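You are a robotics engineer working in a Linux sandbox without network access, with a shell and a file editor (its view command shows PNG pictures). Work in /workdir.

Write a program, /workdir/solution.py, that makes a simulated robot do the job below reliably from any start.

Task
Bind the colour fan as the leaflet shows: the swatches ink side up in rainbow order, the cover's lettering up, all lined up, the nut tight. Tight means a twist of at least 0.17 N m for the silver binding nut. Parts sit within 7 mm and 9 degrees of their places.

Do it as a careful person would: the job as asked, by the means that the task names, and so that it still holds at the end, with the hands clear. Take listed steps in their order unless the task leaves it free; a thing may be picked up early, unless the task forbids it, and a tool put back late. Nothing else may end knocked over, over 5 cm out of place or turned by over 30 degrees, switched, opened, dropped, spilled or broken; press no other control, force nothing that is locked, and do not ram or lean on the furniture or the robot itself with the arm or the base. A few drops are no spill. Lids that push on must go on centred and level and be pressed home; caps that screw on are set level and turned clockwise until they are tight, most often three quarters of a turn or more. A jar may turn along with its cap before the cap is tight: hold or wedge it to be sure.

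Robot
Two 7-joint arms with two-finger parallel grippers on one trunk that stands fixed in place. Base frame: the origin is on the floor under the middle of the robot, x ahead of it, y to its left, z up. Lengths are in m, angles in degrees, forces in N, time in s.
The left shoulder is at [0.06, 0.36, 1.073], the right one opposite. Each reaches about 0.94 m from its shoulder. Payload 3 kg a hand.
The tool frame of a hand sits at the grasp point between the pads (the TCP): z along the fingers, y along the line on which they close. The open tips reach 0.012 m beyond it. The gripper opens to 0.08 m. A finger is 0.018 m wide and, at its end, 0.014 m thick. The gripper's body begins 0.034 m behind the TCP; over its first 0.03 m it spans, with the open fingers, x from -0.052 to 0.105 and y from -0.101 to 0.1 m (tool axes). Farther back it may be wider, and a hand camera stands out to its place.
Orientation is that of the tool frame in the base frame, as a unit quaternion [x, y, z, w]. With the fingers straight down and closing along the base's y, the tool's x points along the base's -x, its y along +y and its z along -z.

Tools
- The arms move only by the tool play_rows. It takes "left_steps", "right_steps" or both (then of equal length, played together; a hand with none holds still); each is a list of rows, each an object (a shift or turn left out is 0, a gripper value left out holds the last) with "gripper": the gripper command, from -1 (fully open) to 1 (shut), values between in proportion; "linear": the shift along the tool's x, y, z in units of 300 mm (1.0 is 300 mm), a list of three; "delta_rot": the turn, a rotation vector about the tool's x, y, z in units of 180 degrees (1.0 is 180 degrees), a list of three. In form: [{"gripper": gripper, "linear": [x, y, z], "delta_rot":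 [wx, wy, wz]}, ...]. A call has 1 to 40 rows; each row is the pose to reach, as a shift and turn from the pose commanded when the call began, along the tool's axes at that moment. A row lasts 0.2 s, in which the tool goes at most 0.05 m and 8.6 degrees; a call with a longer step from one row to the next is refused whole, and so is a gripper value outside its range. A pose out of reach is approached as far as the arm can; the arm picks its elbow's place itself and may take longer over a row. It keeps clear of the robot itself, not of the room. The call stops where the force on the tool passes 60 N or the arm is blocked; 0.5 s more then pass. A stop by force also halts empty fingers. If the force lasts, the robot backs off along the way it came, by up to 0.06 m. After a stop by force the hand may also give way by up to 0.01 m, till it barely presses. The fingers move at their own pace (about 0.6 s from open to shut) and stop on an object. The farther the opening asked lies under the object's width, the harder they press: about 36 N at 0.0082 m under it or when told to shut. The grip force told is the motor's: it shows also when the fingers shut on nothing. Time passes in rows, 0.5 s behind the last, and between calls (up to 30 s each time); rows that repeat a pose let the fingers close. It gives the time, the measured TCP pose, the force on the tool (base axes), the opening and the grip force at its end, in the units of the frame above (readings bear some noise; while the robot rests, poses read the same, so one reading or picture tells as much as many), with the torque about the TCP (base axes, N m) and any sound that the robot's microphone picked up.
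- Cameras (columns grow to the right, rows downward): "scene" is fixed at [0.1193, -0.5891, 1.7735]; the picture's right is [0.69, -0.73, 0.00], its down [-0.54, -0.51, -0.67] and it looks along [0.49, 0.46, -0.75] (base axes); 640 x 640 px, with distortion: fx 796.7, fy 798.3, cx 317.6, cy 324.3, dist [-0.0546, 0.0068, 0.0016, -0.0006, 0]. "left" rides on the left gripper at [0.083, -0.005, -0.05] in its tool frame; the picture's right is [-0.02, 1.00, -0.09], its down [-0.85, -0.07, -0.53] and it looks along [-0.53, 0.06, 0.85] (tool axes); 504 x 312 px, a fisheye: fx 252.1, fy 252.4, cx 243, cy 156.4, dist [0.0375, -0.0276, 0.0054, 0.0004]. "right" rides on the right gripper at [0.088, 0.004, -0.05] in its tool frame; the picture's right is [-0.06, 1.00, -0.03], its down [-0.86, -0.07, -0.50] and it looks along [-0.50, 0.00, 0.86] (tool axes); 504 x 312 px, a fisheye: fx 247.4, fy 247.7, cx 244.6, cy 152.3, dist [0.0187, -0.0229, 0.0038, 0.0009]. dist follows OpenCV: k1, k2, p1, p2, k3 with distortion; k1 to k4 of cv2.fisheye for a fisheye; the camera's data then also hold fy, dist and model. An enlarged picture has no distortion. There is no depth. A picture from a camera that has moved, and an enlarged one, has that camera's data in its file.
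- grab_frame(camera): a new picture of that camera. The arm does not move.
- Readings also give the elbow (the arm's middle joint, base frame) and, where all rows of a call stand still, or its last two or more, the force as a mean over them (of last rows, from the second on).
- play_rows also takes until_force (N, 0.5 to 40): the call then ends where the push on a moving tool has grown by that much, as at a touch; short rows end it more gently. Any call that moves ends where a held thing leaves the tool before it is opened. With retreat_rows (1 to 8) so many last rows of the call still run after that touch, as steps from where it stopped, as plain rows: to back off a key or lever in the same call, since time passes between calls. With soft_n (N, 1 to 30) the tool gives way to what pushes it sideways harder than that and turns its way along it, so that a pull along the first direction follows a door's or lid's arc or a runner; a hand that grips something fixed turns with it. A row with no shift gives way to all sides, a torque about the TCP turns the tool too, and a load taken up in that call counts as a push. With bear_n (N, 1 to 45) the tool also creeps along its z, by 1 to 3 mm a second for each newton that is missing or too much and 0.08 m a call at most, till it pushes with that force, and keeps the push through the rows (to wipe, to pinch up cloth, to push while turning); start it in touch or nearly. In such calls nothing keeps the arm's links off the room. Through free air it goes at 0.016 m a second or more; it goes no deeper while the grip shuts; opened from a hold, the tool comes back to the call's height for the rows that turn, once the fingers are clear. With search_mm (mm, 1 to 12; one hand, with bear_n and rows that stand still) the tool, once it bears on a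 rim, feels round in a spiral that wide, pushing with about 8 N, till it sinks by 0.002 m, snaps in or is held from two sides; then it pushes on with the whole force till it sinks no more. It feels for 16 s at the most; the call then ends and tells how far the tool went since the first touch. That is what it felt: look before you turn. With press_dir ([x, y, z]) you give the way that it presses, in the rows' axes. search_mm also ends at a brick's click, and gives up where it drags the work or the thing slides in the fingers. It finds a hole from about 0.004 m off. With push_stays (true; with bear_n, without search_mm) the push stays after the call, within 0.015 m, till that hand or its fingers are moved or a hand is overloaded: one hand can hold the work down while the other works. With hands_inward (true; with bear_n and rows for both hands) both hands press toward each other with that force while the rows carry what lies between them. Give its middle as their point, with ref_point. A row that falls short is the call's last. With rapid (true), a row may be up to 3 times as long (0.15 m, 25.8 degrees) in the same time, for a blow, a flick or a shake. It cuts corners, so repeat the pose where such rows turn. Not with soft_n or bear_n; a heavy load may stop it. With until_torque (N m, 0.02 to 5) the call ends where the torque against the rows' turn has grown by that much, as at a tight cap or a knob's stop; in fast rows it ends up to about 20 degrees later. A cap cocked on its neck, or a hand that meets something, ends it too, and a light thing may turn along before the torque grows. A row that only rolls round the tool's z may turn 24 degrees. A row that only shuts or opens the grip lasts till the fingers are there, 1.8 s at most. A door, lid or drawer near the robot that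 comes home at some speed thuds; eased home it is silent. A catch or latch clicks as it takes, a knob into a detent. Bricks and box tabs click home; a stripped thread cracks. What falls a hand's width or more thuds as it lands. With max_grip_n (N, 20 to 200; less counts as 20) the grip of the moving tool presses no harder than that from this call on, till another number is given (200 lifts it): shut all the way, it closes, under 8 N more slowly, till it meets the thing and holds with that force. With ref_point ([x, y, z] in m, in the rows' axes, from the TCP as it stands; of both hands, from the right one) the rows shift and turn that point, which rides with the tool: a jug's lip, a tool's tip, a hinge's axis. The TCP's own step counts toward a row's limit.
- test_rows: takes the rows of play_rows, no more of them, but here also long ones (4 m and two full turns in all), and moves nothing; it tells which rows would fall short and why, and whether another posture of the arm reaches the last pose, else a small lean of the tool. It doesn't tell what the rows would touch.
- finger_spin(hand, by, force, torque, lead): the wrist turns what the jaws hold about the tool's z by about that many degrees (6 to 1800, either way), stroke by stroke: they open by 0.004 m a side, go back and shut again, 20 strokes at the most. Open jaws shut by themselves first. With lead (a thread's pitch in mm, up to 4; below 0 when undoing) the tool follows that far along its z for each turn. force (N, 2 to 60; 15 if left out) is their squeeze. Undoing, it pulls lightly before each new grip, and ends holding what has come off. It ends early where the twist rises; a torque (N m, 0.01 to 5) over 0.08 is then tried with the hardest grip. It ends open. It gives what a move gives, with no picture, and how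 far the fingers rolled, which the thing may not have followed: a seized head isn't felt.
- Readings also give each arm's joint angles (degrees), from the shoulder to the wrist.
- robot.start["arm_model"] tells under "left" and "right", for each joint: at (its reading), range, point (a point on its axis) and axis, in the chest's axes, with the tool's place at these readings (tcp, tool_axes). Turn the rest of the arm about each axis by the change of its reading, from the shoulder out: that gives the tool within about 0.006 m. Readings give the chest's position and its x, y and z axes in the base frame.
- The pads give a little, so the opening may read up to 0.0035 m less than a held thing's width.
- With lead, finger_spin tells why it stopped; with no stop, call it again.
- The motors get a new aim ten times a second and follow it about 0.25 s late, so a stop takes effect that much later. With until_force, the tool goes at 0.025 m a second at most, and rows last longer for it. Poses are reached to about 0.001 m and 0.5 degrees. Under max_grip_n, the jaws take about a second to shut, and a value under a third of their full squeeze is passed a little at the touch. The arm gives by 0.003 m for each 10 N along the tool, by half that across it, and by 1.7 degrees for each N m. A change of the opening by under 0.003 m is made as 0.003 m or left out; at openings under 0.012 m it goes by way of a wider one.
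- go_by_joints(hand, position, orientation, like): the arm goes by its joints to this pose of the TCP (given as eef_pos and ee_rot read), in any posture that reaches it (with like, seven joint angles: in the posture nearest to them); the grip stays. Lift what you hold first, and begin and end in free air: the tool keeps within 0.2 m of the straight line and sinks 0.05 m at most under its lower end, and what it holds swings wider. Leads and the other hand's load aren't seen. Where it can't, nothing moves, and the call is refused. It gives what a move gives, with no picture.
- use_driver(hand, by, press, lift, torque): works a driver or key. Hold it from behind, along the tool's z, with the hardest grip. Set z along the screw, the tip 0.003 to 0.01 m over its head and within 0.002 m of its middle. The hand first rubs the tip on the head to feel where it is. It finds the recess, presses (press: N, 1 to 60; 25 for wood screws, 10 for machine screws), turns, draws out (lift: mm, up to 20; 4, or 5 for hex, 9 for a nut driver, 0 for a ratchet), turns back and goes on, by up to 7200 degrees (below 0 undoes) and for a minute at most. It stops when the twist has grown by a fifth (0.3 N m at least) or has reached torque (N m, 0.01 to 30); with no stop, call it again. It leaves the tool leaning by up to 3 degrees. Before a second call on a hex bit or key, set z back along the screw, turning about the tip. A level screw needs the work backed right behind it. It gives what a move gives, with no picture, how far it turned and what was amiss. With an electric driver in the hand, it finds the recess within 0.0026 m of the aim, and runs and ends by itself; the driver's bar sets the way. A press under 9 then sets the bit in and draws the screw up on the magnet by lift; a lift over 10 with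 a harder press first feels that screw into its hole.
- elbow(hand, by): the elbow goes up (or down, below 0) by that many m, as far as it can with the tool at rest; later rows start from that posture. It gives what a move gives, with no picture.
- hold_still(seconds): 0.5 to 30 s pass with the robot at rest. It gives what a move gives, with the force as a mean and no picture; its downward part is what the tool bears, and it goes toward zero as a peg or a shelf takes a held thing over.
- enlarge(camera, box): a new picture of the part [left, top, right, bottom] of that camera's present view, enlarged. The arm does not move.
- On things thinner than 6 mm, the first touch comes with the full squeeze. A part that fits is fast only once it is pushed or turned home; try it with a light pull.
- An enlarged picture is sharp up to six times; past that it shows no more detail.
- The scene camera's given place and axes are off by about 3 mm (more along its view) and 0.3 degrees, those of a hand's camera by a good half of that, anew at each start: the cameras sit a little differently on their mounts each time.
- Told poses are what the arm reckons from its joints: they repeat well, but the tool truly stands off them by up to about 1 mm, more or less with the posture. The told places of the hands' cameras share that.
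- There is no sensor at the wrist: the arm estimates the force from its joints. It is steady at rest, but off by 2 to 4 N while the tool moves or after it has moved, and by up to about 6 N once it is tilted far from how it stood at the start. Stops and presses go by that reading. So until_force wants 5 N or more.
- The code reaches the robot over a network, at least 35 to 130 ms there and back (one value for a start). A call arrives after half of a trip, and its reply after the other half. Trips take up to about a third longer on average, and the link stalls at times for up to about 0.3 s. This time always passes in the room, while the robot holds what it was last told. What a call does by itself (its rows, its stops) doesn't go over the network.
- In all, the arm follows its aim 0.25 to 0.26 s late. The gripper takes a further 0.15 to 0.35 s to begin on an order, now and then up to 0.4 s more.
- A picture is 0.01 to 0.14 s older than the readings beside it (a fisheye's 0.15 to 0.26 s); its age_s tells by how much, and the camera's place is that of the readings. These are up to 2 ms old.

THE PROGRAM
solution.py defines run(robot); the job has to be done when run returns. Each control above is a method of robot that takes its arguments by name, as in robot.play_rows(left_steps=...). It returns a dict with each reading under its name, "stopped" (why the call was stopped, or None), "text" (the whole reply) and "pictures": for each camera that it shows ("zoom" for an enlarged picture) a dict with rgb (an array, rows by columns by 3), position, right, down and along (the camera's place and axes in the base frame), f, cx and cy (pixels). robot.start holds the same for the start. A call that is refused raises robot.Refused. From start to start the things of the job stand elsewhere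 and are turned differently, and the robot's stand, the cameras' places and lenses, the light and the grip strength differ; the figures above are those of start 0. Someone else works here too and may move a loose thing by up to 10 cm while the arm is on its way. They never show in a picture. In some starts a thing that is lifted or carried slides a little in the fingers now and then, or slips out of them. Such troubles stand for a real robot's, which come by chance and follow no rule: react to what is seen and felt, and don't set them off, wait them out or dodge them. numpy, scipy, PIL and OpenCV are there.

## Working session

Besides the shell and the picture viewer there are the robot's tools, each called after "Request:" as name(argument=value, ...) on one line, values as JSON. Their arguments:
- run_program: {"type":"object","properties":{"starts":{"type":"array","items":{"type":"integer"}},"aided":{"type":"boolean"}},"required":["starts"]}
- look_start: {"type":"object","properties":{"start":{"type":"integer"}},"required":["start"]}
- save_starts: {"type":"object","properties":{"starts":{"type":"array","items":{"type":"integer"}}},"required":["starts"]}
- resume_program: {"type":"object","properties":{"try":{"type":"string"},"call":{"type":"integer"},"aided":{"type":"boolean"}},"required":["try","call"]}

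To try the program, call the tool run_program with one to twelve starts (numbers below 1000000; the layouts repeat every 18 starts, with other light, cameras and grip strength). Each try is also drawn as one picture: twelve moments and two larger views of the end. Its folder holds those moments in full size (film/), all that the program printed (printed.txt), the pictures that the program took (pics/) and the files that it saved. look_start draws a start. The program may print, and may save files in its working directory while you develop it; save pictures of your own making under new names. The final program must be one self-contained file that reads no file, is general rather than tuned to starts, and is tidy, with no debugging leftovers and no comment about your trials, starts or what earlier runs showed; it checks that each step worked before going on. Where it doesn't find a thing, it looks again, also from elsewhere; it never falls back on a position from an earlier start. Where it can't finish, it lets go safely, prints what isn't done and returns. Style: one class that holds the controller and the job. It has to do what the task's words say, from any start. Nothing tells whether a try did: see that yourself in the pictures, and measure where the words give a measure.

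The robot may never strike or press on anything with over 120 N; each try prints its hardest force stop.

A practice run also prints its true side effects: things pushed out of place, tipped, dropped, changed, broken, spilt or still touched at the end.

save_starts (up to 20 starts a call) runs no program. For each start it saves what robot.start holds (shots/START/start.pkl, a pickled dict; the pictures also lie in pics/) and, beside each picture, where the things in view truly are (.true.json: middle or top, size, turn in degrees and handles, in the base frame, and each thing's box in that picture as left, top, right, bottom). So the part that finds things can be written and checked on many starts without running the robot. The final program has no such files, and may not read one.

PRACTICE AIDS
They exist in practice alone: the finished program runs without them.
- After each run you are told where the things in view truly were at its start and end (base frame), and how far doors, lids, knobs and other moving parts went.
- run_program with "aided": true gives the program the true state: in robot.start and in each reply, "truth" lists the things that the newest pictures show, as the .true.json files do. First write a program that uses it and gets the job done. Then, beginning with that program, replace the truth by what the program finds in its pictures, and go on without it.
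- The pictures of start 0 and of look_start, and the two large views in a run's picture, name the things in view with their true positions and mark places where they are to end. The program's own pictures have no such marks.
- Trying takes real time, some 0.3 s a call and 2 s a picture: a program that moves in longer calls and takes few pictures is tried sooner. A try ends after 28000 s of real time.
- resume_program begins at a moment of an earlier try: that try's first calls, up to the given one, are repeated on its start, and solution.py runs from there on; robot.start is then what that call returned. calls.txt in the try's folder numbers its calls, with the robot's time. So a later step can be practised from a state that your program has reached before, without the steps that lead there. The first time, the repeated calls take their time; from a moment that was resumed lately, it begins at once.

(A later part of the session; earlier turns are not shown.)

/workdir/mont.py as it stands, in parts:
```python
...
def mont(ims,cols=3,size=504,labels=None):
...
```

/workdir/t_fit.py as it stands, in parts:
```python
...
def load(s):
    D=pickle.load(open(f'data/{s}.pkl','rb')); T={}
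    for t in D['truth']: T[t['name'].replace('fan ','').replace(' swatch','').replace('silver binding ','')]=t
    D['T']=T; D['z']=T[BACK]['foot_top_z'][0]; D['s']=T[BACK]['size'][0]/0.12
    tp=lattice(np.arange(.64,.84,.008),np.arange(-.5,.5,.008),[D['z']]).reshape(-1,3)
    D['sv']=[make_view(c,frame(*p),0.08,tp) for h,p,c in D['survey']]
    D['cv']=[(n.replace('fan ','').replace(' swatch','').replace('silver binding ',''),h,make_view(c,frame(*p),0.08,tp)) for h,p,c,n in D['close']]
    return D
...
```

```bash
cd /workdir && for s in 221 222 223 224 225 226 227 228 229 230 231 232; do echo "== $s: $(cat runs/071_start$s/printed.txt | head -3)"; done; cat mont.py; ls runs/071_start221 ; ls runs/071_start221/film; ls runs/071_start221/pics | wc -l; ls runs/071_start221/pics | tail -8; tail -30 runs/071_start221/calls.txt | cut -c1-200
```

```text
== 221: 
== 222: 
== 223: 
== 224: 
== 225: 
== 226: 
== 227: 
== 228: 
== 229: 
== 230: 
== 231: 
== 232: 
import sys,cv2,numpy as np
def mont(ims,cols=3,size=504,labels=None):
    out=[]
    for i,im in enumerate(ims):
        s=size/max(im.shape[:2]); im=cv2.resize(im,None,fx=s,fy=s,interpolation=cv2.INTER_AREA if s<1 else cv2.INTER_CUBIC)
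        if im.ndim==2: im=np.dstack([im]*3)
        c=np.zeros((size,size,3),np.uint8); c[:im.shape[0],:im.shape[1]]=im[:size,:size]
        if labels: cv2.putText(c,str(labels[i]),(4,14),0,0.45,(0,0,0),3); cv2.putText(c,str(labels[i]),(4,14),0,0.45,(0,255,255),1)
        out.append(c)
    while len(out)%cols: out.append(np.zeros((size,size,3),np.uint8))
    return np.vstack([np.hstack(out[i:i+cols]) for i in range(0,len(out),cols)])
if __name__=='__main__':
    cols,size=int(sys.argv[1]),int(sys.argv[2]); fs=sys.argv[3:]
    cv2.imwrite('view/m.png',mont([cv2.imread(f) for f in fs],cols,size,[f.split('/')[-1] for f in fs]))
calls.txt
film
film.png
pics
printed.txt
solution.py
00_0s.png
01_26s.png
02_66s.png
03_92s.png
04_135s.png
05_170s.png
06_237s.png
07_295s.png
08_407s.png
09_504s.png
10_657s.png
11_713s.png
216
412_zoom.json
412_zoom.png
429_zoom.json
429_zoom.png
446_zoom.json
446_zoom.png
555_zoom.json
555_zoom.png
486 670.7 s play_rows
487 673.6 s play_rows
488 674.5 s play_rows
489 675.5 s play_rows
490 676.8 s play_rows
491 677.8 s play_rows
492 678.7 s play_rows
493 679.7 s play_rows
494 680.6 s play_rows
495 681.6 s play_rows
496 682.6 s play_rows
497 683.5 s play_rows
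498 684.5 s play_rows
499 685.5 s play_rows
500 688.3 s play_rows
501 689.2 s play_rows
502 690.2 s play_rows
503 691.5 s play_rows
504 692.7 s play_rows
505 692.8 s enlarge
506 694.8 s play_rows
507 695.8 s play_rows
508 698.2 s play_rows
509 699.3 s play_rows
510 700.4 s play_rows
511 705.0 s play_rows
512 706.1 s play_rows
513 707.5 s play_rows
514 710.6 s play_rows
515 713.0 s go_by_joints
```

View /workdir/runs/071_start227/film.png

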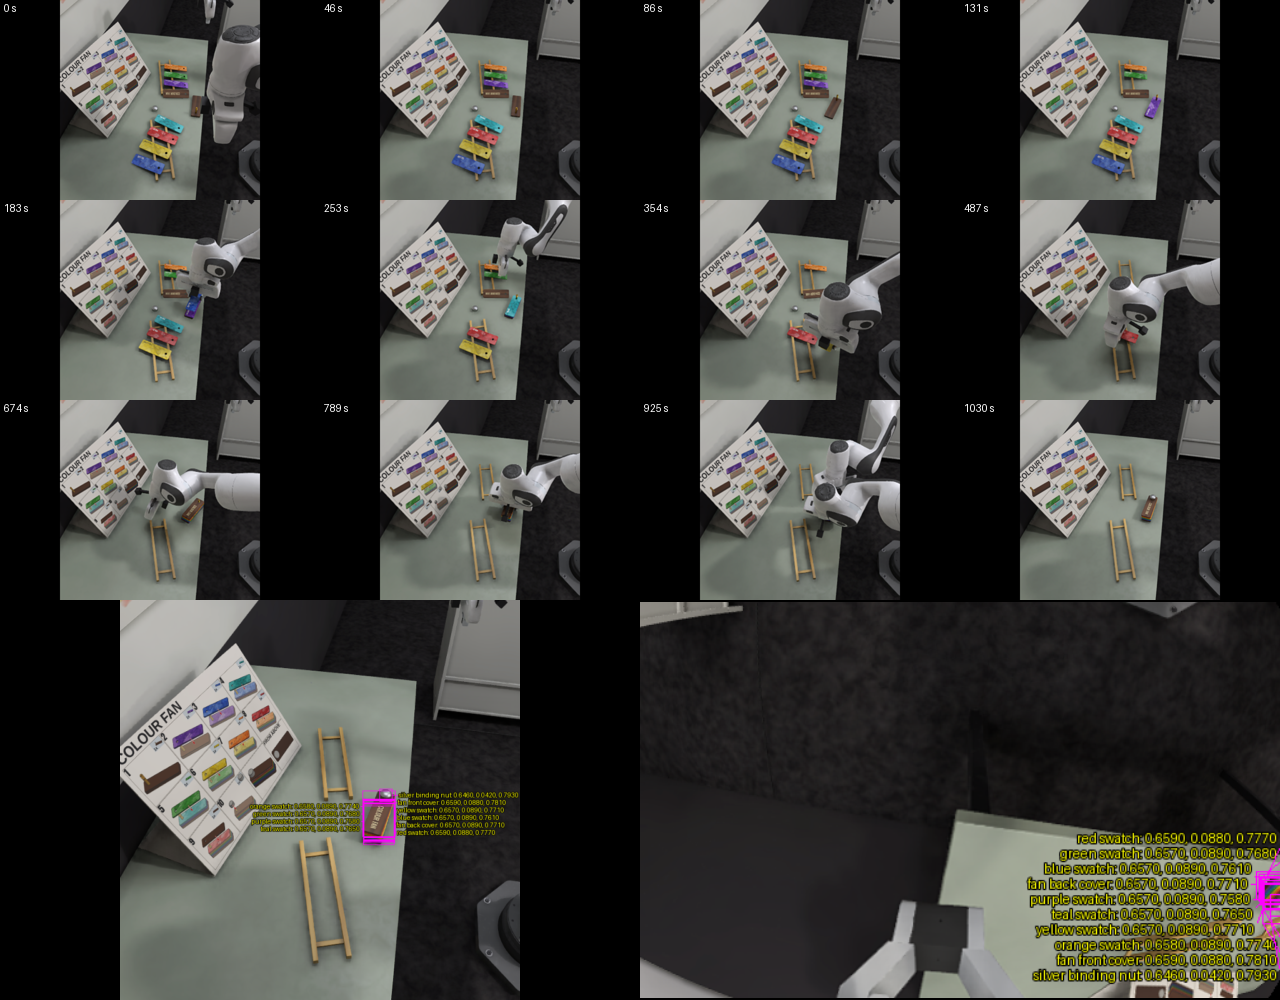

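```bash
cd /workdir && cat > t_end.py <<'EOF'
import sys,glob,cv2,re
from mont import mont
run=sys.argv[1]
ims=[];lab=[]
for d in sorted(glob.glob(f'runs/{run}_start*')):
    fs=sorted(glob.glob(d+'/pics/*_zoom.png'),key=lambda f:int(re.findall(r'(\d+)_zoom',f)[0]))
    ims.append(cv2.imread(fs[-1])); lab.append(d.split('start')[1])
cv2.imwrite('view/end_'+run+'.png',mont(ims,4,320,lab))
ims=[];lab=[]
for d in sorted(glob.glob(f'runs/{run}_start*')):
    fs=sorted(glob.glob(d+'/film/*.png'))
    ims.append(cv2.imread(fs[-1])); lab.append(d.split('start')[1])
print(ims[0].shape)
cv2.imwrite('view/endfilm_'+run+'.png',mont(ims,4,400,lab))
EOF
python3 t_end.py 071; cmp solution.py runs/071_start221/solution.py && echo same
```

```text
(400, 640, 3)
same
```

View /workdir/view/end_071.png

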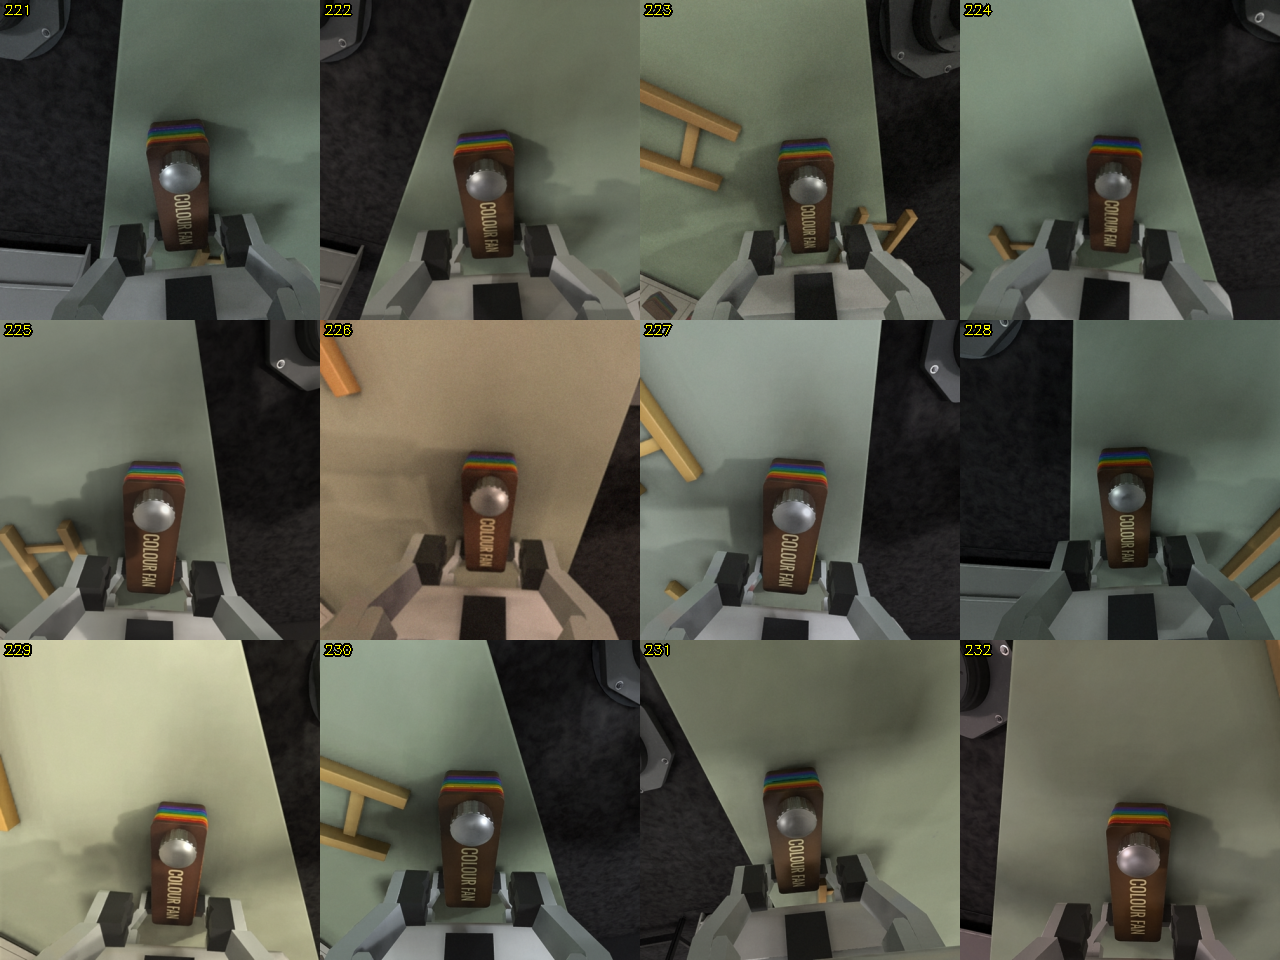

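View /workdir/view/endfilm_071.png

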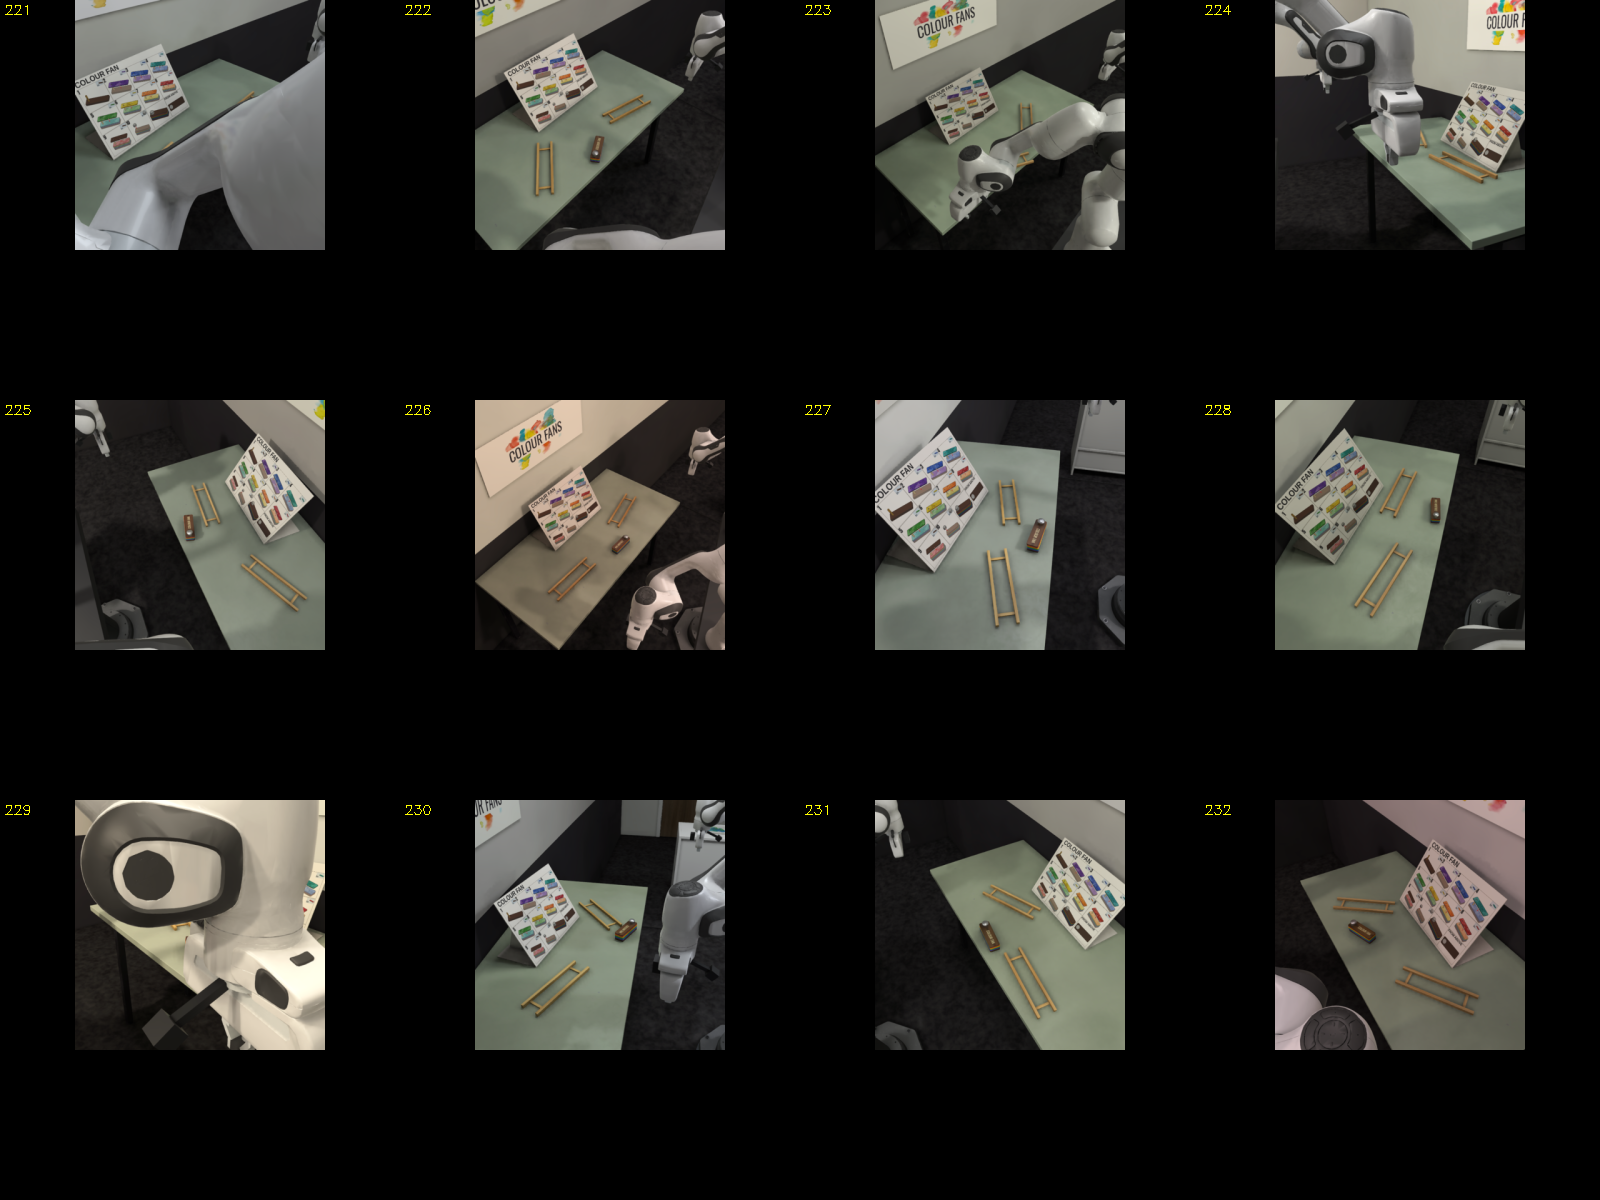

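```bash
cd /workdir && cat src/g_nut.py
```

```text
    def pinch(self, hand, pose):
        """Shuts the open fingers on the sides of the stack, drawing them in if they land on something beside it."""
        if not self.feel(hand, pose, 0.004) and self.tool(hand).p[2] > pose.p[2] + 0.004:
            self.move(hand, shifted(self.aim[hand], 0.002 * UP))
            self.jaws(hand, WIDTH * self.scale + 0.005)
            self.feel(hand, pose, 0.004)
        if self.tool(hand).p[2] > pose.p[2] + 0.004 or abs(self.jaws(hand, 0.025) - WIDTH * self.scale) > 0.004:
            raise Trouble("the plates could not be lined up")

    def line_up(self, poses, extra=lambda hand, pose: 0, posture=None):
        """Pinches the stack, best at a short lever from the post, and keeps hold of it. Gives the hand."""
        stack = frame([*self.top.p[:2], self.table], np.eye(3), name="stack")
        grips = [frame(pose.p - stack.p, pose.R, width=width, spare=0.001,
                       cost=40 * abs(np.linalg.norm((pose.p - self.post())[:2]) - 0.036) + 150 * (0.07 - width))
                 for pose in poses for width in np.linspace(WIDTH * self.scale + 0.002, 0.07, 7)]
        grip = self.choose_grip(stack, grips, (0.003,), extra)
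        if grip is None:
            self.stack_moved = True
            raise Trouble("there is no room beside the stack")
        hand, pose = grip.hand, absolute(stack, grip)
        self.jaws(hand, grip.opening)
        if posture:
            self.travel(hand, shifted(pose, 0.11 * UP))
            self.set_posture(hand, posture)
        self.travel(hand, shifted(pose, (self.stack_height() + 0.005) * UP))
        self.fanned = self.nut_on
        for height in (0, self.stack_height() - 0.019) if self.nut_on else ():
            self.pinch(hand, shifted(pose, height * UP))
            self.jaws(hand, self.room_to_open[hand])
        self.pinch(hand, pose)
        self.skew, self.fanned = 0.0, False
        return hand

    def grip_sides(self, swing, extra=lambda hand, pose: 0):
        """Pinches the plates into a line that lies so many degrees off the top one. Gives the hand.

        Without the nut only the fingers' tips touch the stack, as the bumps on a pad may catch a swatch.
        """
        turned = changed(self.top, R=turn("z", swing) @ levelled(self.top).R)
        in_line = shifted(turned, (mouth(self.top) - mouth(turned)) * [1, 1, 0])
        height = TIP + (0.0025 if self.nut_on else self.stack_height() - 0.006)
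        leans = [(FLIP, 0), (DOWN, 0)] + [(DOWN, 14)] * self.nut_on
        hand = self.line_up([self.on_fan(in_line, [along, 0, height + pitch / 10000], axes @ turn("y", -pitch))
                             for along in np.arange(-0.04, 0.021, 0.01) for axes, pitch in leans], extra)
        self.hold(hand, in_line)
        return hand

    # Binding

    def find_dropped_nut(self):
        """Looks at the nut from all sides, since it may have fallen over or onto something."""
        for _ in range(3):
            around, views = self.parts[NUT].p, []
            for aside in (0, 90, 180, 270):
                with suppress(Trouble):
                    views.append(self.look_at(around, aside))
            cells = self.cells_around(around, 0.08)
            nut = views and find_fallen_nut(views, self.area[cells], self.allowed[cells], self.scale)
            if nut and nut.support > 0.18:
                self.parts[NUT] = nut
                nut.p[2] = max(nut.p[2], self.table)
                if np.linalg.norm((nut.p - around)[:2]) < 0.04:
                    return nut
            else:
                self.find(NUT)
        return self.find(NUT)

    def nut_grip(self, nut, grips, extra=lambda hand, pose: 0):
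        grip = self.choose_grip(nut, grips, (0.008, 0.004, 0.002), extra)
        if grip is None:
            raise Trouble("the fingers cannot get at the nut")
        return grip

    def right_nut(self, nut):
        """Stands a fallen nut on its base: from its top by way of the other hand, from its side by tipping it."""
        middle = changed(nut, p=place(nut, NUT_RIM / 2 * UP), R=turn("z", heading(nut.R[:, ::-1])))
        width, upside_down = 2 * NUT_RADIUS * self.scale, nut.R[2, 2] < -0.5
        if upside_down:
            grips = round_grips(0 * UP, width, (0,))
        else:
            grips = [changed(grip, cost=4 - grip.cost, spare=0.007)
                     for grip in round_grips(0 * UP, width, (0, -12, -24)) if abs(heading(grip.R)) < 1]
        grip = self.nut_grip(middle, grips)
        hand = self.reach_for(middle, grip)
        self.grasp(middle, grip)
        if upside_down:
            self.put_down(self.turn_over(hand))
        else:
            spot = shifted(self.choose_spot(middle, [0], self.spot_strain), 0.015 * UP)
            tipped = self.nut_grip(spot, round_grips(0 * UP, width, (40,)),
                                   lambda either, pose: -pose.R[0, 2] if either == hand else np.inf)
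            self.put_down(hand, absolute(absolute(spot, tipped), self.held[hand]))

    def fetch_nut(self):
        """Takes the nut, after standing it up if need be. Gives the hand."""
        for _ in range(5):
            nut = self.find_dropped_nut() if NUT in self.handled else self.find(NUT)
            if nut.R[2, 2] > 0.5:
                grips = [changed(grip, cost=grip.cost + 600 * higher) for higher in (0, 0.004)
                         for grip in round_grips((0.0115 + higher) * UP, 2 * NUT_RADIUS * self.scale)]
                hand = self.take(nut, self.nut_grip(nut, grips))
                self.check_load(hand)
                if can_thread(self.held[hand]):
                    return hand
                self.put_down(hand)
            else:
                self.right_nut(nut)
        raise Trouble("no good hold on the nut was found")

    def touch_cover(self, hand):
        """Sets the nut in hand on the front cover for a moment, which tells how deep it sits in the fingers."""
        above = self.aim[hand]
        if self.feel(hand, shifted(above, -0.032 * UP), 0.002):
            self.stack_moved = True
            raise Trouble("the front cover was not felt")
        view, load = self.check_load(hand), self.held[hand]
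        load.p = relative(view.tool, at_level(view, absolute(view.tool, load), self.top.p[2])).p
        self.move(hand, above, 0.008)

    def seat(self, hand):
        """Presses the nut in hand onto the post, feeling for the thread if it stays on the post's top again."""
        for attempt in range(5):
            post = self.locate_post(hand)
            post[2] = self.top.p[2] + (POST_TOP - FAN_HEIGHT) * self.scale
            self.touch_cover(hand)
            self.aim_at_post(hand, post)
            self.feel(hand, shifted(self.aim[hand], -0.012 * UP), 0.001)
            for search in ({}, {"search_mm": 3})[:attempt + 1]:
                self.move(hand, self.aim[hand], settle=3, bear_n=8, **search)
                sunk = post[2] - absolute(self.tool(hand), self.held[hand]).p[2]
                if sunk > 0.008:
                    break
                if sunk > 0.0016:
                    return
            if self.fan_comes_along(hand):
                self.feel(hand, shifted(self.aim[hand], -0.02 * UP), 0.002)
                return
        raise Trouble("the nut did not go onto the post")

    def fan_comes_along(self, hand):
        """Lifts the nut a little and looks whether the fan hangs on it."""
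        self.move(hand, shifted(self.aim[hand], 0.014 * UP), 0.004, until_force=20)
        view = self.check_load(hand)
        covers = [fit_plate([view], shifted(self.top, lift * UP)) for lift in (0.0, 0.012)]
        return mouth(max(covers, key=lambda cover: cover.closeness))[2] > mouth(self.top)[2] + 0.006

    def nut_is_on(self):
        """Finds the stack and looks whether the nut is on its post."""
        hole = place(self.find(self.top.name), [HOLE_X * self.scale, 0, 0])
        outline = round_outline(NUT_SHAPE * self.scale)
        nut = fit_shape([self.last_view], hole + 0.005 * UP, outline, (0.0016, 0.0016, 0.0072))
        dome = overhead([self.last_view], "pale", nut.p + (NUT_RIM * UP + 0.006 * ring(12)) * self.scale).mean()
        self.nut_on = bool(nut.support > 0.2 and dome > 0.2)
        return self.nut_on

    def roll(self, hand, degrees, step=23.5, regrip=False, **options):
        """Turns a hand about its own axis, clockwise as seen from above. Tells whether a twist stopped it."""
        count = max(1, int(np.ceil(abs(degrees) / step)))
        rows = [{"delta_rot": [0, 0, float(degrees) * k / count / 180]} for k in range(1, count + 1)]
        if regrip:
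            opened, shut = gripper_command(2 * NUT_RADIUS * self.scale + 0.009), gripper_command(0.012)
            rows = [opened, *rows, rows[-1], {**rows[-1], **shut}]
        stopped = self.call("play_rows", **{f"{hand}_steps": rows}, **options)["stopped"]
        self.aim[hand] = self.tool(hand)
        if stopped and "torque" not in stopped and "left the tool" not in stopped:
            raise Trouble(f"the {hand} hand was held up")
        return bool(stopped)

    def twists(self, hand, middle):
        """Turns a hand through a stroke in small steps, unless it is drawn aside. Gives the twist after each step."""
        for _ in range(12):
            self.roll(hand, HALF_STROKE / 6, 3)
            yield self.reading[f"{hand}_moment"][2]
            if np.linalg.norm(self.tool(hand).p - middle.p) > 0.0035:
                return

    def screw(self, hand, middle):
        """Runs the nut down in quick strokes, then tightens it in slow ones until many readings show enough twist."""
        self.roll(hand, -HALF_STROKE)
        idle, felt, slowly, tight = np.mean(list(self.twists(hand, middle))), [], False, False
        for _ in range(55):
            back = wrap(heading(self.tool(hand).R) - heading(middle.R)) - HALF_STROKE
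            self.roll(hand, back, regrip=True, max_grip_n=NUT_GRIP if slowly else 200)
            if abs(self.opening(hand) - 2 * NUT_RADIUS * self.scale) > 0.004:
                raise Trouble("the fingers missed the nut")
            if slowly:
                for twist in self.twists(hand, middle):
                    felt.append(twist - idle)
                    tight = feels_tight(felt)
                    if tight:
                        break
                slowly = max(np.mean(felt[-3:]), np.mean(felt[-12:])) > TWIST_ERROR
            else:
                slowly = self.roll(hand, 2 * HALF_STROKE, 18, until_torque=SNUG_TWIST)
                slowly |= self.reading[f"{hand}_moment"][2] - idle > TIGHT_TWIST + TWIST_ERROR
            self.strokes += 1
            slowly |= self.strokes > QUICK_STROKES
            if tight or np.linalg.norm(self.tool(hand).p - middle.p) > 0.002:
                self.jaws(hand, 2 * NUT_RADIUS * self.scale + 0.012)
                self.move(hand, middle)
            if tight:
                return
        raise Trouble("the nut does not get tight")

    def sight_cover(self, hand, middle):
        """Looks at the front cover from over the nut."""
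        self.move(hand, shifted(middle, 0.045 * UP), settle=1)
        return self.settle([self.look(hand)], self.top)

    def nut_gap(self, hand, middle):
        """Feels with shut fingers how far over the front cover the nut sits."""
        self.jaws(hand, 0.0)
        self.move(hand, shifted(middle, 0.028 * UP), 0.01)
        self.feel(hand, shifted(middle, 0.008 * UP), 0.002)
        return self.tool(hand).p[2] - TIP - self.table - (FAN_HEIGHT + NUT_TOP) * self.scale

    def tighten(self):
        """One hand lines the fan up and holds it while the other turns the nut."""
        holder, hold = self.tail_grip(self.top)
        hand = OTHER[holder]
        self.line_up([hold], lambda either, pose: 0 if either == holder else np.inf, HOLD_JOINTS)
        middle = self.on_fan(self.top, [HOLE_X * self.scale, 0, FAN_HEIGHT * self.scale + TIP + 0.004], FLIP)
        self.jaws(hand, 2 * NUT_RADIUS * self.scale + 0.018)
        cover = self.sight_cover(hand, middle)
        if cover.support > 0.4:
            middle.p[:2] = place(cover, [HOLE_X * self.scale, 0, 0])[:2]
        self.move(hand, shifted(middle, 0.03 * UP), 0.01)
        if not self.feel(hand, middle, 0.004):
            raise Trouble("the fingers did not get beside the nut")
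        self.screw(hand, middle)
        cover = self.sight_cover(hand, middle)
        if cover.support > 0.4 and abs(cover.R[:, 0] @ self.tool(holder).R[:, 1]) > np.sin(np.radians(4)):
            raise Trouble("the front cover turned along with the nut")
        if not -0.005 < self.nut_gap(hand, middle) < 0.0025:
            raise Trouble("the nut does not sit on the front cover")
        self.park(hand)
        if self.from_edge(self.top.p) < 0.036:
            self.slide_inward(holder)
        self.let_go()

    def slide_inward(self, hand):
        """Slides the fan that a hand grips away from the table's edge, where there is room."""
        def cost(way):
            cramp = sum(self.cramp(room, shifted(self.top, part * way)) for part in (0.25, 0.5, 0.75, 1))
            inward = min(0.05, self.from_edge(self.top.p + way))
            return cramp - 400 * inward + strain(hand, shifted(self.aim[hand], way))

        room = self.room(self.top.name)
        ways = np.concatenate([length * ring(24) for length in (0, 0.02, 0.05, 0.08)])
        self.move(hand, shifted(self.aim[hand], min(ways, key=cost)), 0.004, until_force=15)

    def bind(self):
        """Puts the nut on the post and tightens it on the lined-up plates."""
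        if not self.nut_is_on():
            self.prepare_stack()
            hand = self.fetch_nut()
            self.seat(hand)
            self.release(hand)
            if not self.nut_is_on():
                raise Trouble("the nut did not stay on the post")
        for _ in range(3):
            self.place_stack()
            spread = fan_spread(self.last_view, self.top, self.stacked)
            if not self.fanned and np.ptp(spread) < MAX_SPREAD:
                break
            self.release(self.grip_sides(np.mean(spread)))
        self.tighten()
```

```bash
cd /workdir && cat src/a_head.py | head -90; grep -n -i "ink\|printed\|face" solution.py | head -50
```

```text
"""Binds the colour fan: seven swatches and the front cover go onto the back cover's post, then the nut."""
from contextlib import suppress
from types import SimpleNamespace

import cv2
import numpy as np
from scipy.spatial.transform import Rotation

SWATCHES = ("purple", "blue", "teal", "green", "yellow", "orange", "red")
BACK, FRONT, NUT = "back cover", "front cover", "nut"
ORDER = (*SWATCHES, FRONT)
HANDS = ("left", "right")
OTHER = {"left": "right", "right": "left"}
SIDE = {"left": 1, "right": -1}
UP = np.array([0.0, 0.0, 1.0])
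FLIP = np.diag([1.0, -1.0, -1.0])
DOWN = np.diag([-1.0, 1.0, -1.0])

# The parts' shapes in m at a scale of 1; the scale itself is measured.
# A plate's frame lies in the middle of its top face, with x toward the hole or post and z up.
LENGTH, WIDTH, CORNER = 0.120, 0.040, 0.005
HOLE_X, HOLE_RADIUS = 0.044, 0.0043
THICKNESS = {**dict.fromkeys(SWATCHES, 0.003), FRONT: 0.004, BACK: 0.008}
FAN_HEIGHT = sum(THICKNESS.values())
POST_TOP = 0.0443
POST_SHAPE = np.array([(0.004, -0.014), (0.004, -0.001), (0.0032, 0.0)])
NUT_RADIUS, NUT_RIM, NUT_TOP = 0.0125, 0.0125, 0.018
NUT_SHAPE = np.array([(0.0127, 0), (0.0127, 0.0127), (0.0107, 0.015), (0.0061, 0.0175), (0.001, 0.0183)])
# The table, the racks and the leaflet do not go with that scale.
TABLE_THICKNESS = 0.03
RACK_TOP = 0.0143
LEAFLET_LEAN = 0.72

# Edges of a black finger pad that its hand's camera sees, in the tool frame with the jaws shut.
PAD_EDGES = np.array([[(0.009, 0.0095, -0.003), (0.009, 0.0095, 0.008)],
                      [(0.009, 0.008, 0.0097), (0.009, 0.001, 0.0097)]])

# Colours against the table's: log(R/G) and log(B/G), their spread along and across
# that direction, then log brightness and its spread.
COLOURS = {
    "purple": (0.42, 0.78, 0.22, 0.07, -0.25, 0.45),
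    "blue": (-0.23, 0.57, 0.17, 0.07, -0.2, 0.45),
    "teal": (-0.75, 0.12, 0.24, 0.07, -0.25, 0.45),
    "green": (-0.43, -0.45, 0.22, 0.06, -0.3, 0.45),
    "yellow": (0.16, -0.85, 0.22, 0.05, -0.1, 0.4),
    "orange": (0.49, -0.39, 0.15, 0.07, -0.15, 0.3),
    "red": (0.81, 0.08, 0.2, 0.07, -0.3, 0.45),
    "brown": (0.32, -0.115, 0.06, 0.06, -0.66, 0.28),
    "wood": (0.25, -0.32, 0.08, 0.04, -0.15, 0.35),
    "grey": (0.07, 0.11, 0.05, 0.04, -0.3, 0.8),
    "table": (0.0, -0.001, 0.04, 0.04, -0.1, 0.35),
}
# What glare makes of a swatch's colour.
GLARE = {"orange": ["brown", "wood"], "yellow": ["wood"]}

# A plate's outline looks smaller in a picture by this part of its size.
OUTLINE_SHRINK = 0.006
# How far a fit may change a plate's place (3), turn (3) and scale, and the width of its edges in pixels.
LEEWAY = {
    "free": (0.005, 0.005, 0.003, 0.1, 0.1, 0.1, 0, 0),
    "any size": (0.005, 0.005, 0.003, 0.1, 0.1, 0.1, 0.02, 0.3),
    "level": (0.005, 0.005, 0.003, 0, 0, 0.1, 0, 0),
    "at its height": (0.005, 0.005, 0, 0, 0, 0.1, 0.02, 0.3),
}

# How far the fingertips reach beyond the grasp point, and how far aside of it the hand needs room.
TIP, HAND_SPAN = 0.012, 0.125
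SHOULDER = {hand: np.array([0.06, 0.36 * SIDE[hand], 1.073]) for hand in HANDS}
# How much narrower a held thing reads.
PAD_GIVE = 0.00135
# Arm postures: at rest, and with the elbow out, which keeps the holding wrist away from the turning one.
REST_JOINTS = [-28, -14, 0, 153, 0, 41, -28]
HOLD_JOINTS = [-32, 48, 52, 112, -25, 40, -80]

# The part of the room that is searched: cell size, then the ranges of x, y and z.
CELL = 0.003
WORK_DEPTHS, WORK_WIDTHS, WORK_HEIGHTS = (0.46, 1.12), (-0.72, 0.72), (0.66, 0.83)
TRAVEL_HEIGHT = 0.09
GRIP_DEPTH = 0.008
# Degrees by which a new plate may lie off the back cover, and the fan be spread before it is held by its end.
MAX_SKEW, MAX_SPREAD = 7, 11
STACK_HEADINGS = (96, 103, 110, 117, -96, -103, -110, -117)

# The turning hand swings this many degrees each way beside the holding one, and quickly for so many strokes at most.
HALF_STROKE, QUICK_STROKES = 35, 35
# Twists in N m: what counts as tight, where a quick and a slow stroke end, and how far a reading is commonly off.
TIGHT_TWIST, SNUG_TWIST, FULL_TWIST, TWIST_ERROR = 0.17, 0.35, 0.52, 0.09
# With this grip in N, the pads slip on the nut before it is overtightened.
NUT_GRIP = 50

20:# A plate's frame lies in the middle of its top face, with x toward the hole or post and z up.
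57:OUTLINE_SHRINK = 0.006
237:    """The colour class of a plate's upper face. A swatch's back is white."""
238:    return "brown" if plate.name in (FRONT, BACK) else "pale" if plate.face_down else plate.name
242:    """Points around a plate's top face and their outward normals, at a scale of 1."""
305:    elif sum(overhead(views, kind, face(plate)).mean() for kind in GLARE.get(colour, ())) > 0.25:
420:def face(plate, margin=0.0):
421:    """Points all over a plate's top face."""
459:def find_plate(views, name, area, allowed, scale, face_down=False):
465:    wanted = SimpleNamespace(name=name, scale=scale, face_down=face_down)
470:        near = showing(views, face(plate))
479:        if plate.support > 0.5 and plate.R[2, 2] > 0.7 and overhead(near, paint(plate), face(plate)).mean() > 0.4:
488:    still_there = overhead(views, paint(known), face(known)).mean() > 0.7
504:            lighter = np.log(rgb[..., 2].mean() / (np.median(seen(view, view.rgb, face(end))[:, 2]) + 8))
514:    views = showing(views, face(plate), 0.9) or views
516:    if plate.name in SWATCHES or plate.face_down:
562:    """The nut, on whichever face and on whatever it lies, if views from several sides show it over an area."""
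593:    hide(view, np.concatenate([face(best, 0.002) - depth * best.R[:, 2] for depth in (0, 0.004)]))
700:    upright = changed(load, p=place(load, -THICKNESS[load.name] * UP), R=load.R @ FLIP, face_down=not load.face_down)
921:        plates = [fit_plate(showing(views, face(plate)), plate, (0.004, 0.003, 0.002, 0.002, 0.001), "any size")
922:                  for plate in plates if plate and len(showing(views, face(plate))) > 1]
925:        self.scale = float(np.median([plate.scale for plate in plates])) + OUTLINE_SHRINK
940:        """Notes where the parts lie and where the table is bare. The table's front face has the colour of its top."""
950:        rails, surfaces = self.area + RACK_TOP * UP, {}
953:            surfaces.setdefault(paint(self.parts[name]), []).append(face(self.parts[name], -0.005))
956:            surfaces["wood"] = [rails[wood]]
957:        for kind, clouds in surfaces.items():
998:        sunk = self.table + thickness - face(plate)[:, 2].min()
1023:                    part = find_plate(views, name, area + level * UP, allowed, self.scale, face_down=True)
1024:                whole = showing(views, face(part), 0.97 if by_the_way else 0.8) if part else []
1102:                clouds.append(part.p + (disc + NUT_TOP * UP) * self.scale if name == NUT else face(part) + 0.0015 * UP)
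1136:        others = np.concatenate([np.zeros((0, 3)), *(face(self.parts[name]) for name in names)])
1240:        low = face(plate)[face(plate)[:, 2] < self.top.p[2] - 0.004]
1327:        flat = face(plate)[:, 2].max() < self.table + 0.006
1397:        """Passes the part in hand to the other hand, which takes it from its other face. Gives that hand."""
1426:            if plate.face_down:
```

```bash
cd /workdir && sed -n '/def thread/,$p' src/f_class.py | head -170; tail -50 solution.py; cat runs/071_start221/pics/555_zoom.json
```

```text
    def thread(self, hand):
        """Lowers the plate in hand over the post and onto the stack, aiming a little aside after each miss."""
        for aside in 0.0007 * np.array([(0, 0), (1, 0), (-1, 0), (0, 1), (0, -1)]):
            post = self.locate_post(hand) + self.top.R[:, :2] @ aside
            self.aim_at_post(hand, post)
            free = self.feel(hand, shifted(self.aim[hand], -0.009 * UP), 0.001)
            plate = absolute(self.check_load(hand).tool, self.held[hand])
            if free and place(plate, [HOLE_X * self.scale, 0, 0])[2] < post[2] - 0.001:
                drop = plate.p[2] - self.table - self.stack_height() - THICKNESS[plate.name] * self.scale
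                self.feel(hand, shifted(self.aim[hand], -drop * UP), 0.002)
                return
            self.move(hand, shifted(self.aim[hand], 0.018 * UP), 0.003)
        raise Trouble("the hole did not go over the post")

    def prepare_stack(self):
        """Puts a stack that has moved back, and turns a top plate that lies askew toward the back cover."""
        if self.stack_moved or self.work_strain(self.top) > 1:
            self.place_stack()
        if abs(self.skew) > MAX_SKEW:
            # Each try that fails lowers the aim, since all plates are lined up in the end anyway.
            swing, self.skew = -np.clip(self.skew, -11, 11), 0.6 * self.skew
            self.release(self.grip_sides(swing))

    def on_post(self, plate):
        """Whether the last view shows the post in a plate's hole, at either of its ends."""
        for yaw in (0, 180) if plate.name in self.handled else ():
            end = changed(plate, R=plate.R @ turn("z", yaw))
            off = mouth(end) - self.post()
            needed = np.interp(np.linalg.norm(off[:2]), [0.005, 0.008, 0.11, 0.15], [0.28, 0.47, 0.5, 1.0])
            if off[2] < -0.002 and self.fit_post([self.last_view], mouth(end) - off[2] * UP, 0.0016).support > needed:
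                plate.R = end.R
                return True
        return False

    def press_down(self):
        """Strips what hangs on the post down onto the stack, with a finger on each side of the post."""
        centre = np.array([HOLE_X * self.scale, 0, TIP])
        grips = [grip for grip in round_grips(centre, 0.01) if grip.cost == 0]
        grip = self.choose_grip(shifted(self.top, 0.05 * UP), grips, (0.003,))
        if grip is None:
            raise Trouble("the post is out of reach")
        pose = absolute(self.top, grip)
        self.jaws(grip.hand, grip.opening)
        self.travel(grip.hand, shifted(pose, (self.post()[2] - self.top.p[2] + 0.003) * UP))
        self.feel(grip.hand, pose, 0.002)
        self.rise(grip.hand)

    def look_at_laid(self, hand, name):
        """Looks at a plate that was just let go over the stack."""
        self.rise(hand, 0.11)
        view = self.look(hand)
        rough = fit_plate([view], self.parts[name], (0.012, 0.008, 0.005, 0.003))
        plate = self.laid_flat([view], rough, self.stack_height() + THICKNESS[name] * self.scale)
        if plate.support < 0.5 or plate.misfit > 0.035:
            return self.find(name)
        self.parts[name] = plate
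        return plate

    def lies_on_stack(self, plate):
        """Whether a plate lies flat on the stack with the post in its hole, after pressing down one that hangs."""
        for presses_left in (2, 1, 0):
            if not self.on_post(plate):
                break
            if mouth(plate)[2] < self.table + self.stack_height() + 0.005:
                return True
            if presses_left:
                self.press_down()
                plate = self.find(plate.name)
        return False

    def add_plate(self, name):
        """Puts one more plate on the post and checks that it lies on the stack."""
        plate = self.find(name) if name in self.handled else None
        if plate is None or not self.lies_on_stack(plate):
            if plate is None or beyond(self.top, plate.p) > 0.01:
                self.prepare_stack()
            hand = self.fetch(name)
            self.thread(hand)
            self.release(hand)
            if not self.lies_on_stack(self.look_at_laid(hand, name)):
                self.stack_moved = True
                raise Trouble(f"the {name} does not lie flat on the stack")
        self.skew += wrap(heading(self.parts[name].R) - heading(self.top.R))
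        self.stacked.append(name)
        self.failed_grips, self.cleared = [], []

#NUT
    # The job

    def let_go(self):
        """Opens fingers that hold the fan, lifts the hands clear and puts down what they carry."""
        for hand in HANDS:
            if not self.held[hand] and self.reading[f"{hand}_grasp_force"] > 5 and self.opening(hand) > 0.004:
                self.jaws(hand, max(self.room_to_open[hand], self.opening(hand) + 0.008))
        upper, lower = sorted(HANDS, key=lambda hand: -self.aim[hand].p[2])
        if np.linalg.norm(self.aim[upper].p - self.aim[lower].p) < 0.25:
            self.park(upper)
        for hand in (lower, upper):
            self.rise(hand)
            if self.held[hand]:
                self.put_down(hand)

    def persist(self, step, *arguments):
        """Does a step, beginning it anew when it runs into trouble. Gives the last trouble if it never works."""
        trouble = None
        for _ in range(8):
            try:
                if trouble:
                    self.let_go()
                step(*arguments)
                return None
            except Trouble as error:
                trouble = error
        return trouble

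    def run(self):
        steps = [("finding the parts", self.survey), ("placing the back cover", self.place_stack),
                 *((f"adding the {name}", self.add_plate, name) for name in ORDER),
                 ("binding the fan with the nut", self.bind)]
        for index, (_, *step) in enumerate(steps):
            trouble = self.persist(*step)
            if trouble:
                print(f"Stopped because {trouble}. Not done: {', '.join(step[0] for step in steps[index:])}.")
                break
        self.persist(self.let_go)
        for hand in HANDS:
            self.persist(self.park, hand)


def run(robot):
    FanBinder(robot).run()
            spread = fan_spread(self.last_view, self.top, self.stacked)
            if not self.fanned and np.ptp(spread) < MAX_SPREAD:
                break
            self.release(self.grip_sides(np.mean(spread)))
        self.tighten()

    # The job

    def let_go(self):
        """Opens fingers that hold the fan, lifts the hands clear and puts down what they carry."""
        for hand in HANDS:
            if not self.held[hand] and self.reading[f"{hand}_grasp_force"] > 5 and self.opening(hand) > 0.004:
                self.jaws(hand, max(self.room_to_open[hand], self.opening(hand) + 0.008))
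        upper, lower = sorted(HANDS, key=lambda hand: -self.aim[hand].p[2])
        if np.linalg.norm(self.aim[upper].p - self.aim[lower].p) < 0.25:
            self.park(upper)
        for hand in (lower, upper):
            self.rise(hand)
            if self.held[hand]:
                self.put_down(hand)

    def persist(self, step, *arguments):
        """Does a step, beginning it anew when it runs into trouble. Gives the last trouble if it never works."""
        trouble = None
        for _ in range(8):
            try:
                if trouble:
                    self.let_go()
                step(*arguments)
                return None
            except Trouble as error:
                trouble = error
        return trouble

    def run(self):
        steps = [("finding the parts", self.survey), ("placing the back cover", self.place_stack),
                 *((f"adding the {name}", self.add_plate, name) for name in ORDER),
                 ("binding the fan with the nut", self.bind)]
        for index, (_, *step) in enumerate(steps):
            trouble = self.persist(*step)
            if trouble:
                print(f"Stopped because {trouble}. Not done: {', '.join(step[0] for step in steps[index:])}.")
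                break
        self.persist(self.let_go)
        for hand in HANDS:
            self.persist(self.park, hand)


def run(robot):
    FanBinder(robot).run()
{"position": [0.5434, 0.0304, 0.8828], "right": [0.9886, 0.14, 0.0551], "down": [0.0788, -0.7934, 0.6037], "along": [0.1283, -0.5924, -0.7954], "f": 348.6, "cx": 287.2, "cy": 249.9, "age_s": 0.183}
```

```bash
cd /workdir && cat > t_ink.py <<'EOF'
import glob,cv2,re,json,numpy as np
END={221:(0.568,-0.104,0.766,-79),222:(0.643,-0.076,0.767,-68),223:(0.588,-0.012,0.765,69),224:(0.632,0.086,0.768,68),225:(0.641,0.079,0.782,70),226:(0.682,0.006,0.777,72),227:(0.659,0.088,0.781,75),228:(0.589,-0.125,0.767,-71),229:(0.694,0.004,0.765,58),230:(0.665,0.033,0.763,73),231:(0.691,0.15,0.775,-86),232:(0.692,-0.005,0.777,-74)}
rows=[]
for s,(x,y,z,h) in END.items():
    fs=sorted(glob.glob(f'runs/071_start{s}/pics/*_zoom.png'),key=lambda f:int(re.findall(r'(\d+)_zoom',f)[0]))
    tiles=[]
    for f in fs:
        j=json.load(open(f[:-4]+'.json')); im=cv2.imread(f)
        a=np.radians(h); ex=np.array([np.cos(a),np.sin(a),0]); ey=np.array([-np.sin(a),np.cos(a),0])
        u,v=np.meshgrid(np.linspace(-0.035,0.035,35),np.linspace(-0.08,0.08,80))
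        P=np.array([x,y,z-0.01])+v[...,None]*ex+u[...,None]*ey-np.array(j['position'])
        d=P@np.array(j['along']); px=j['cx']+j['f']*(P@np.array(j['right']))/d; py=j['cy']+j['f']*(P@np.array(j['down']))/d
        ok=(d>0)&(px>0)&(px<im.shape[1])&(py>0)&(py<im.shape[0])
        if ok.mean()>0.98 and 0.125<j['position'][2]-z<0.2 and np.linalg.norm(P[40,17,:2])<0.14:
            tiles.append(cv2.remap(im,px.astype('f4'),py.astype('f4'),cv2.INTER_LINEAR))
    print(s,len(fs),len(tiles))
    row=np.zeros((84,40+35*34,3),np.uint8)
    for i,t in enumerate(tiles[:34]): row[:80,40+35*i:75+35*i]=t
    cv2.putText(row,str(s),(2,40),0,0.5,(0,255,255),1); rows.append(row)
cv2.imwrite('view/ink_071.png',np.vstack(rows))
EOF
python3 t_ink.py
```

```text
221 105 12
222 107 6
223 131 11
224 106 11
225 115 11
226 101 12
227 137 21
228 107 11
229 129 12
230 129 14
231 113 1
232 109 11
```

View /workdir/view/ink_071.png

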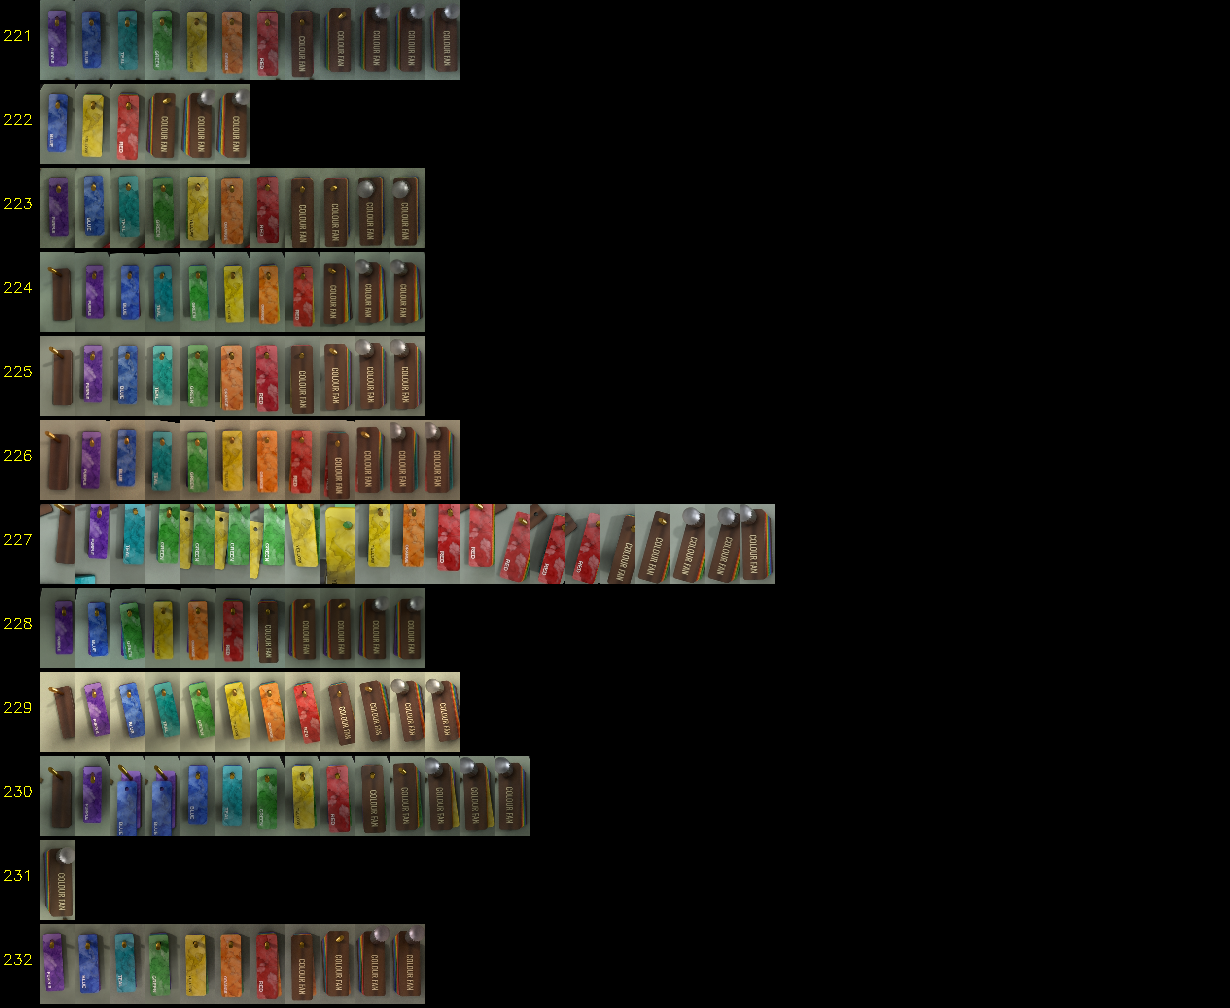

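```bash
cd /workdir && cat > t_sheet.py <<'EOF'
import sys,glob,cv2,re
from mont import mont
for s in range(221,233):
    fs=sorted(glob.glob(f'runs/071_start{s}/pics/*_zoom.png'),key=lambda f:int(re.findall(r'(\d+)_zoom',f)[0]))[8:]
    cv2.imwrite(f'view/sheet_{s}.png',mont([cv2.imread(f) for f in fs],13,120,[re.findall(r'(\d+)_zoom',f)[0] for f in fs]))
EOF
python3 t_sheet.py
```

```text
(no output)
```

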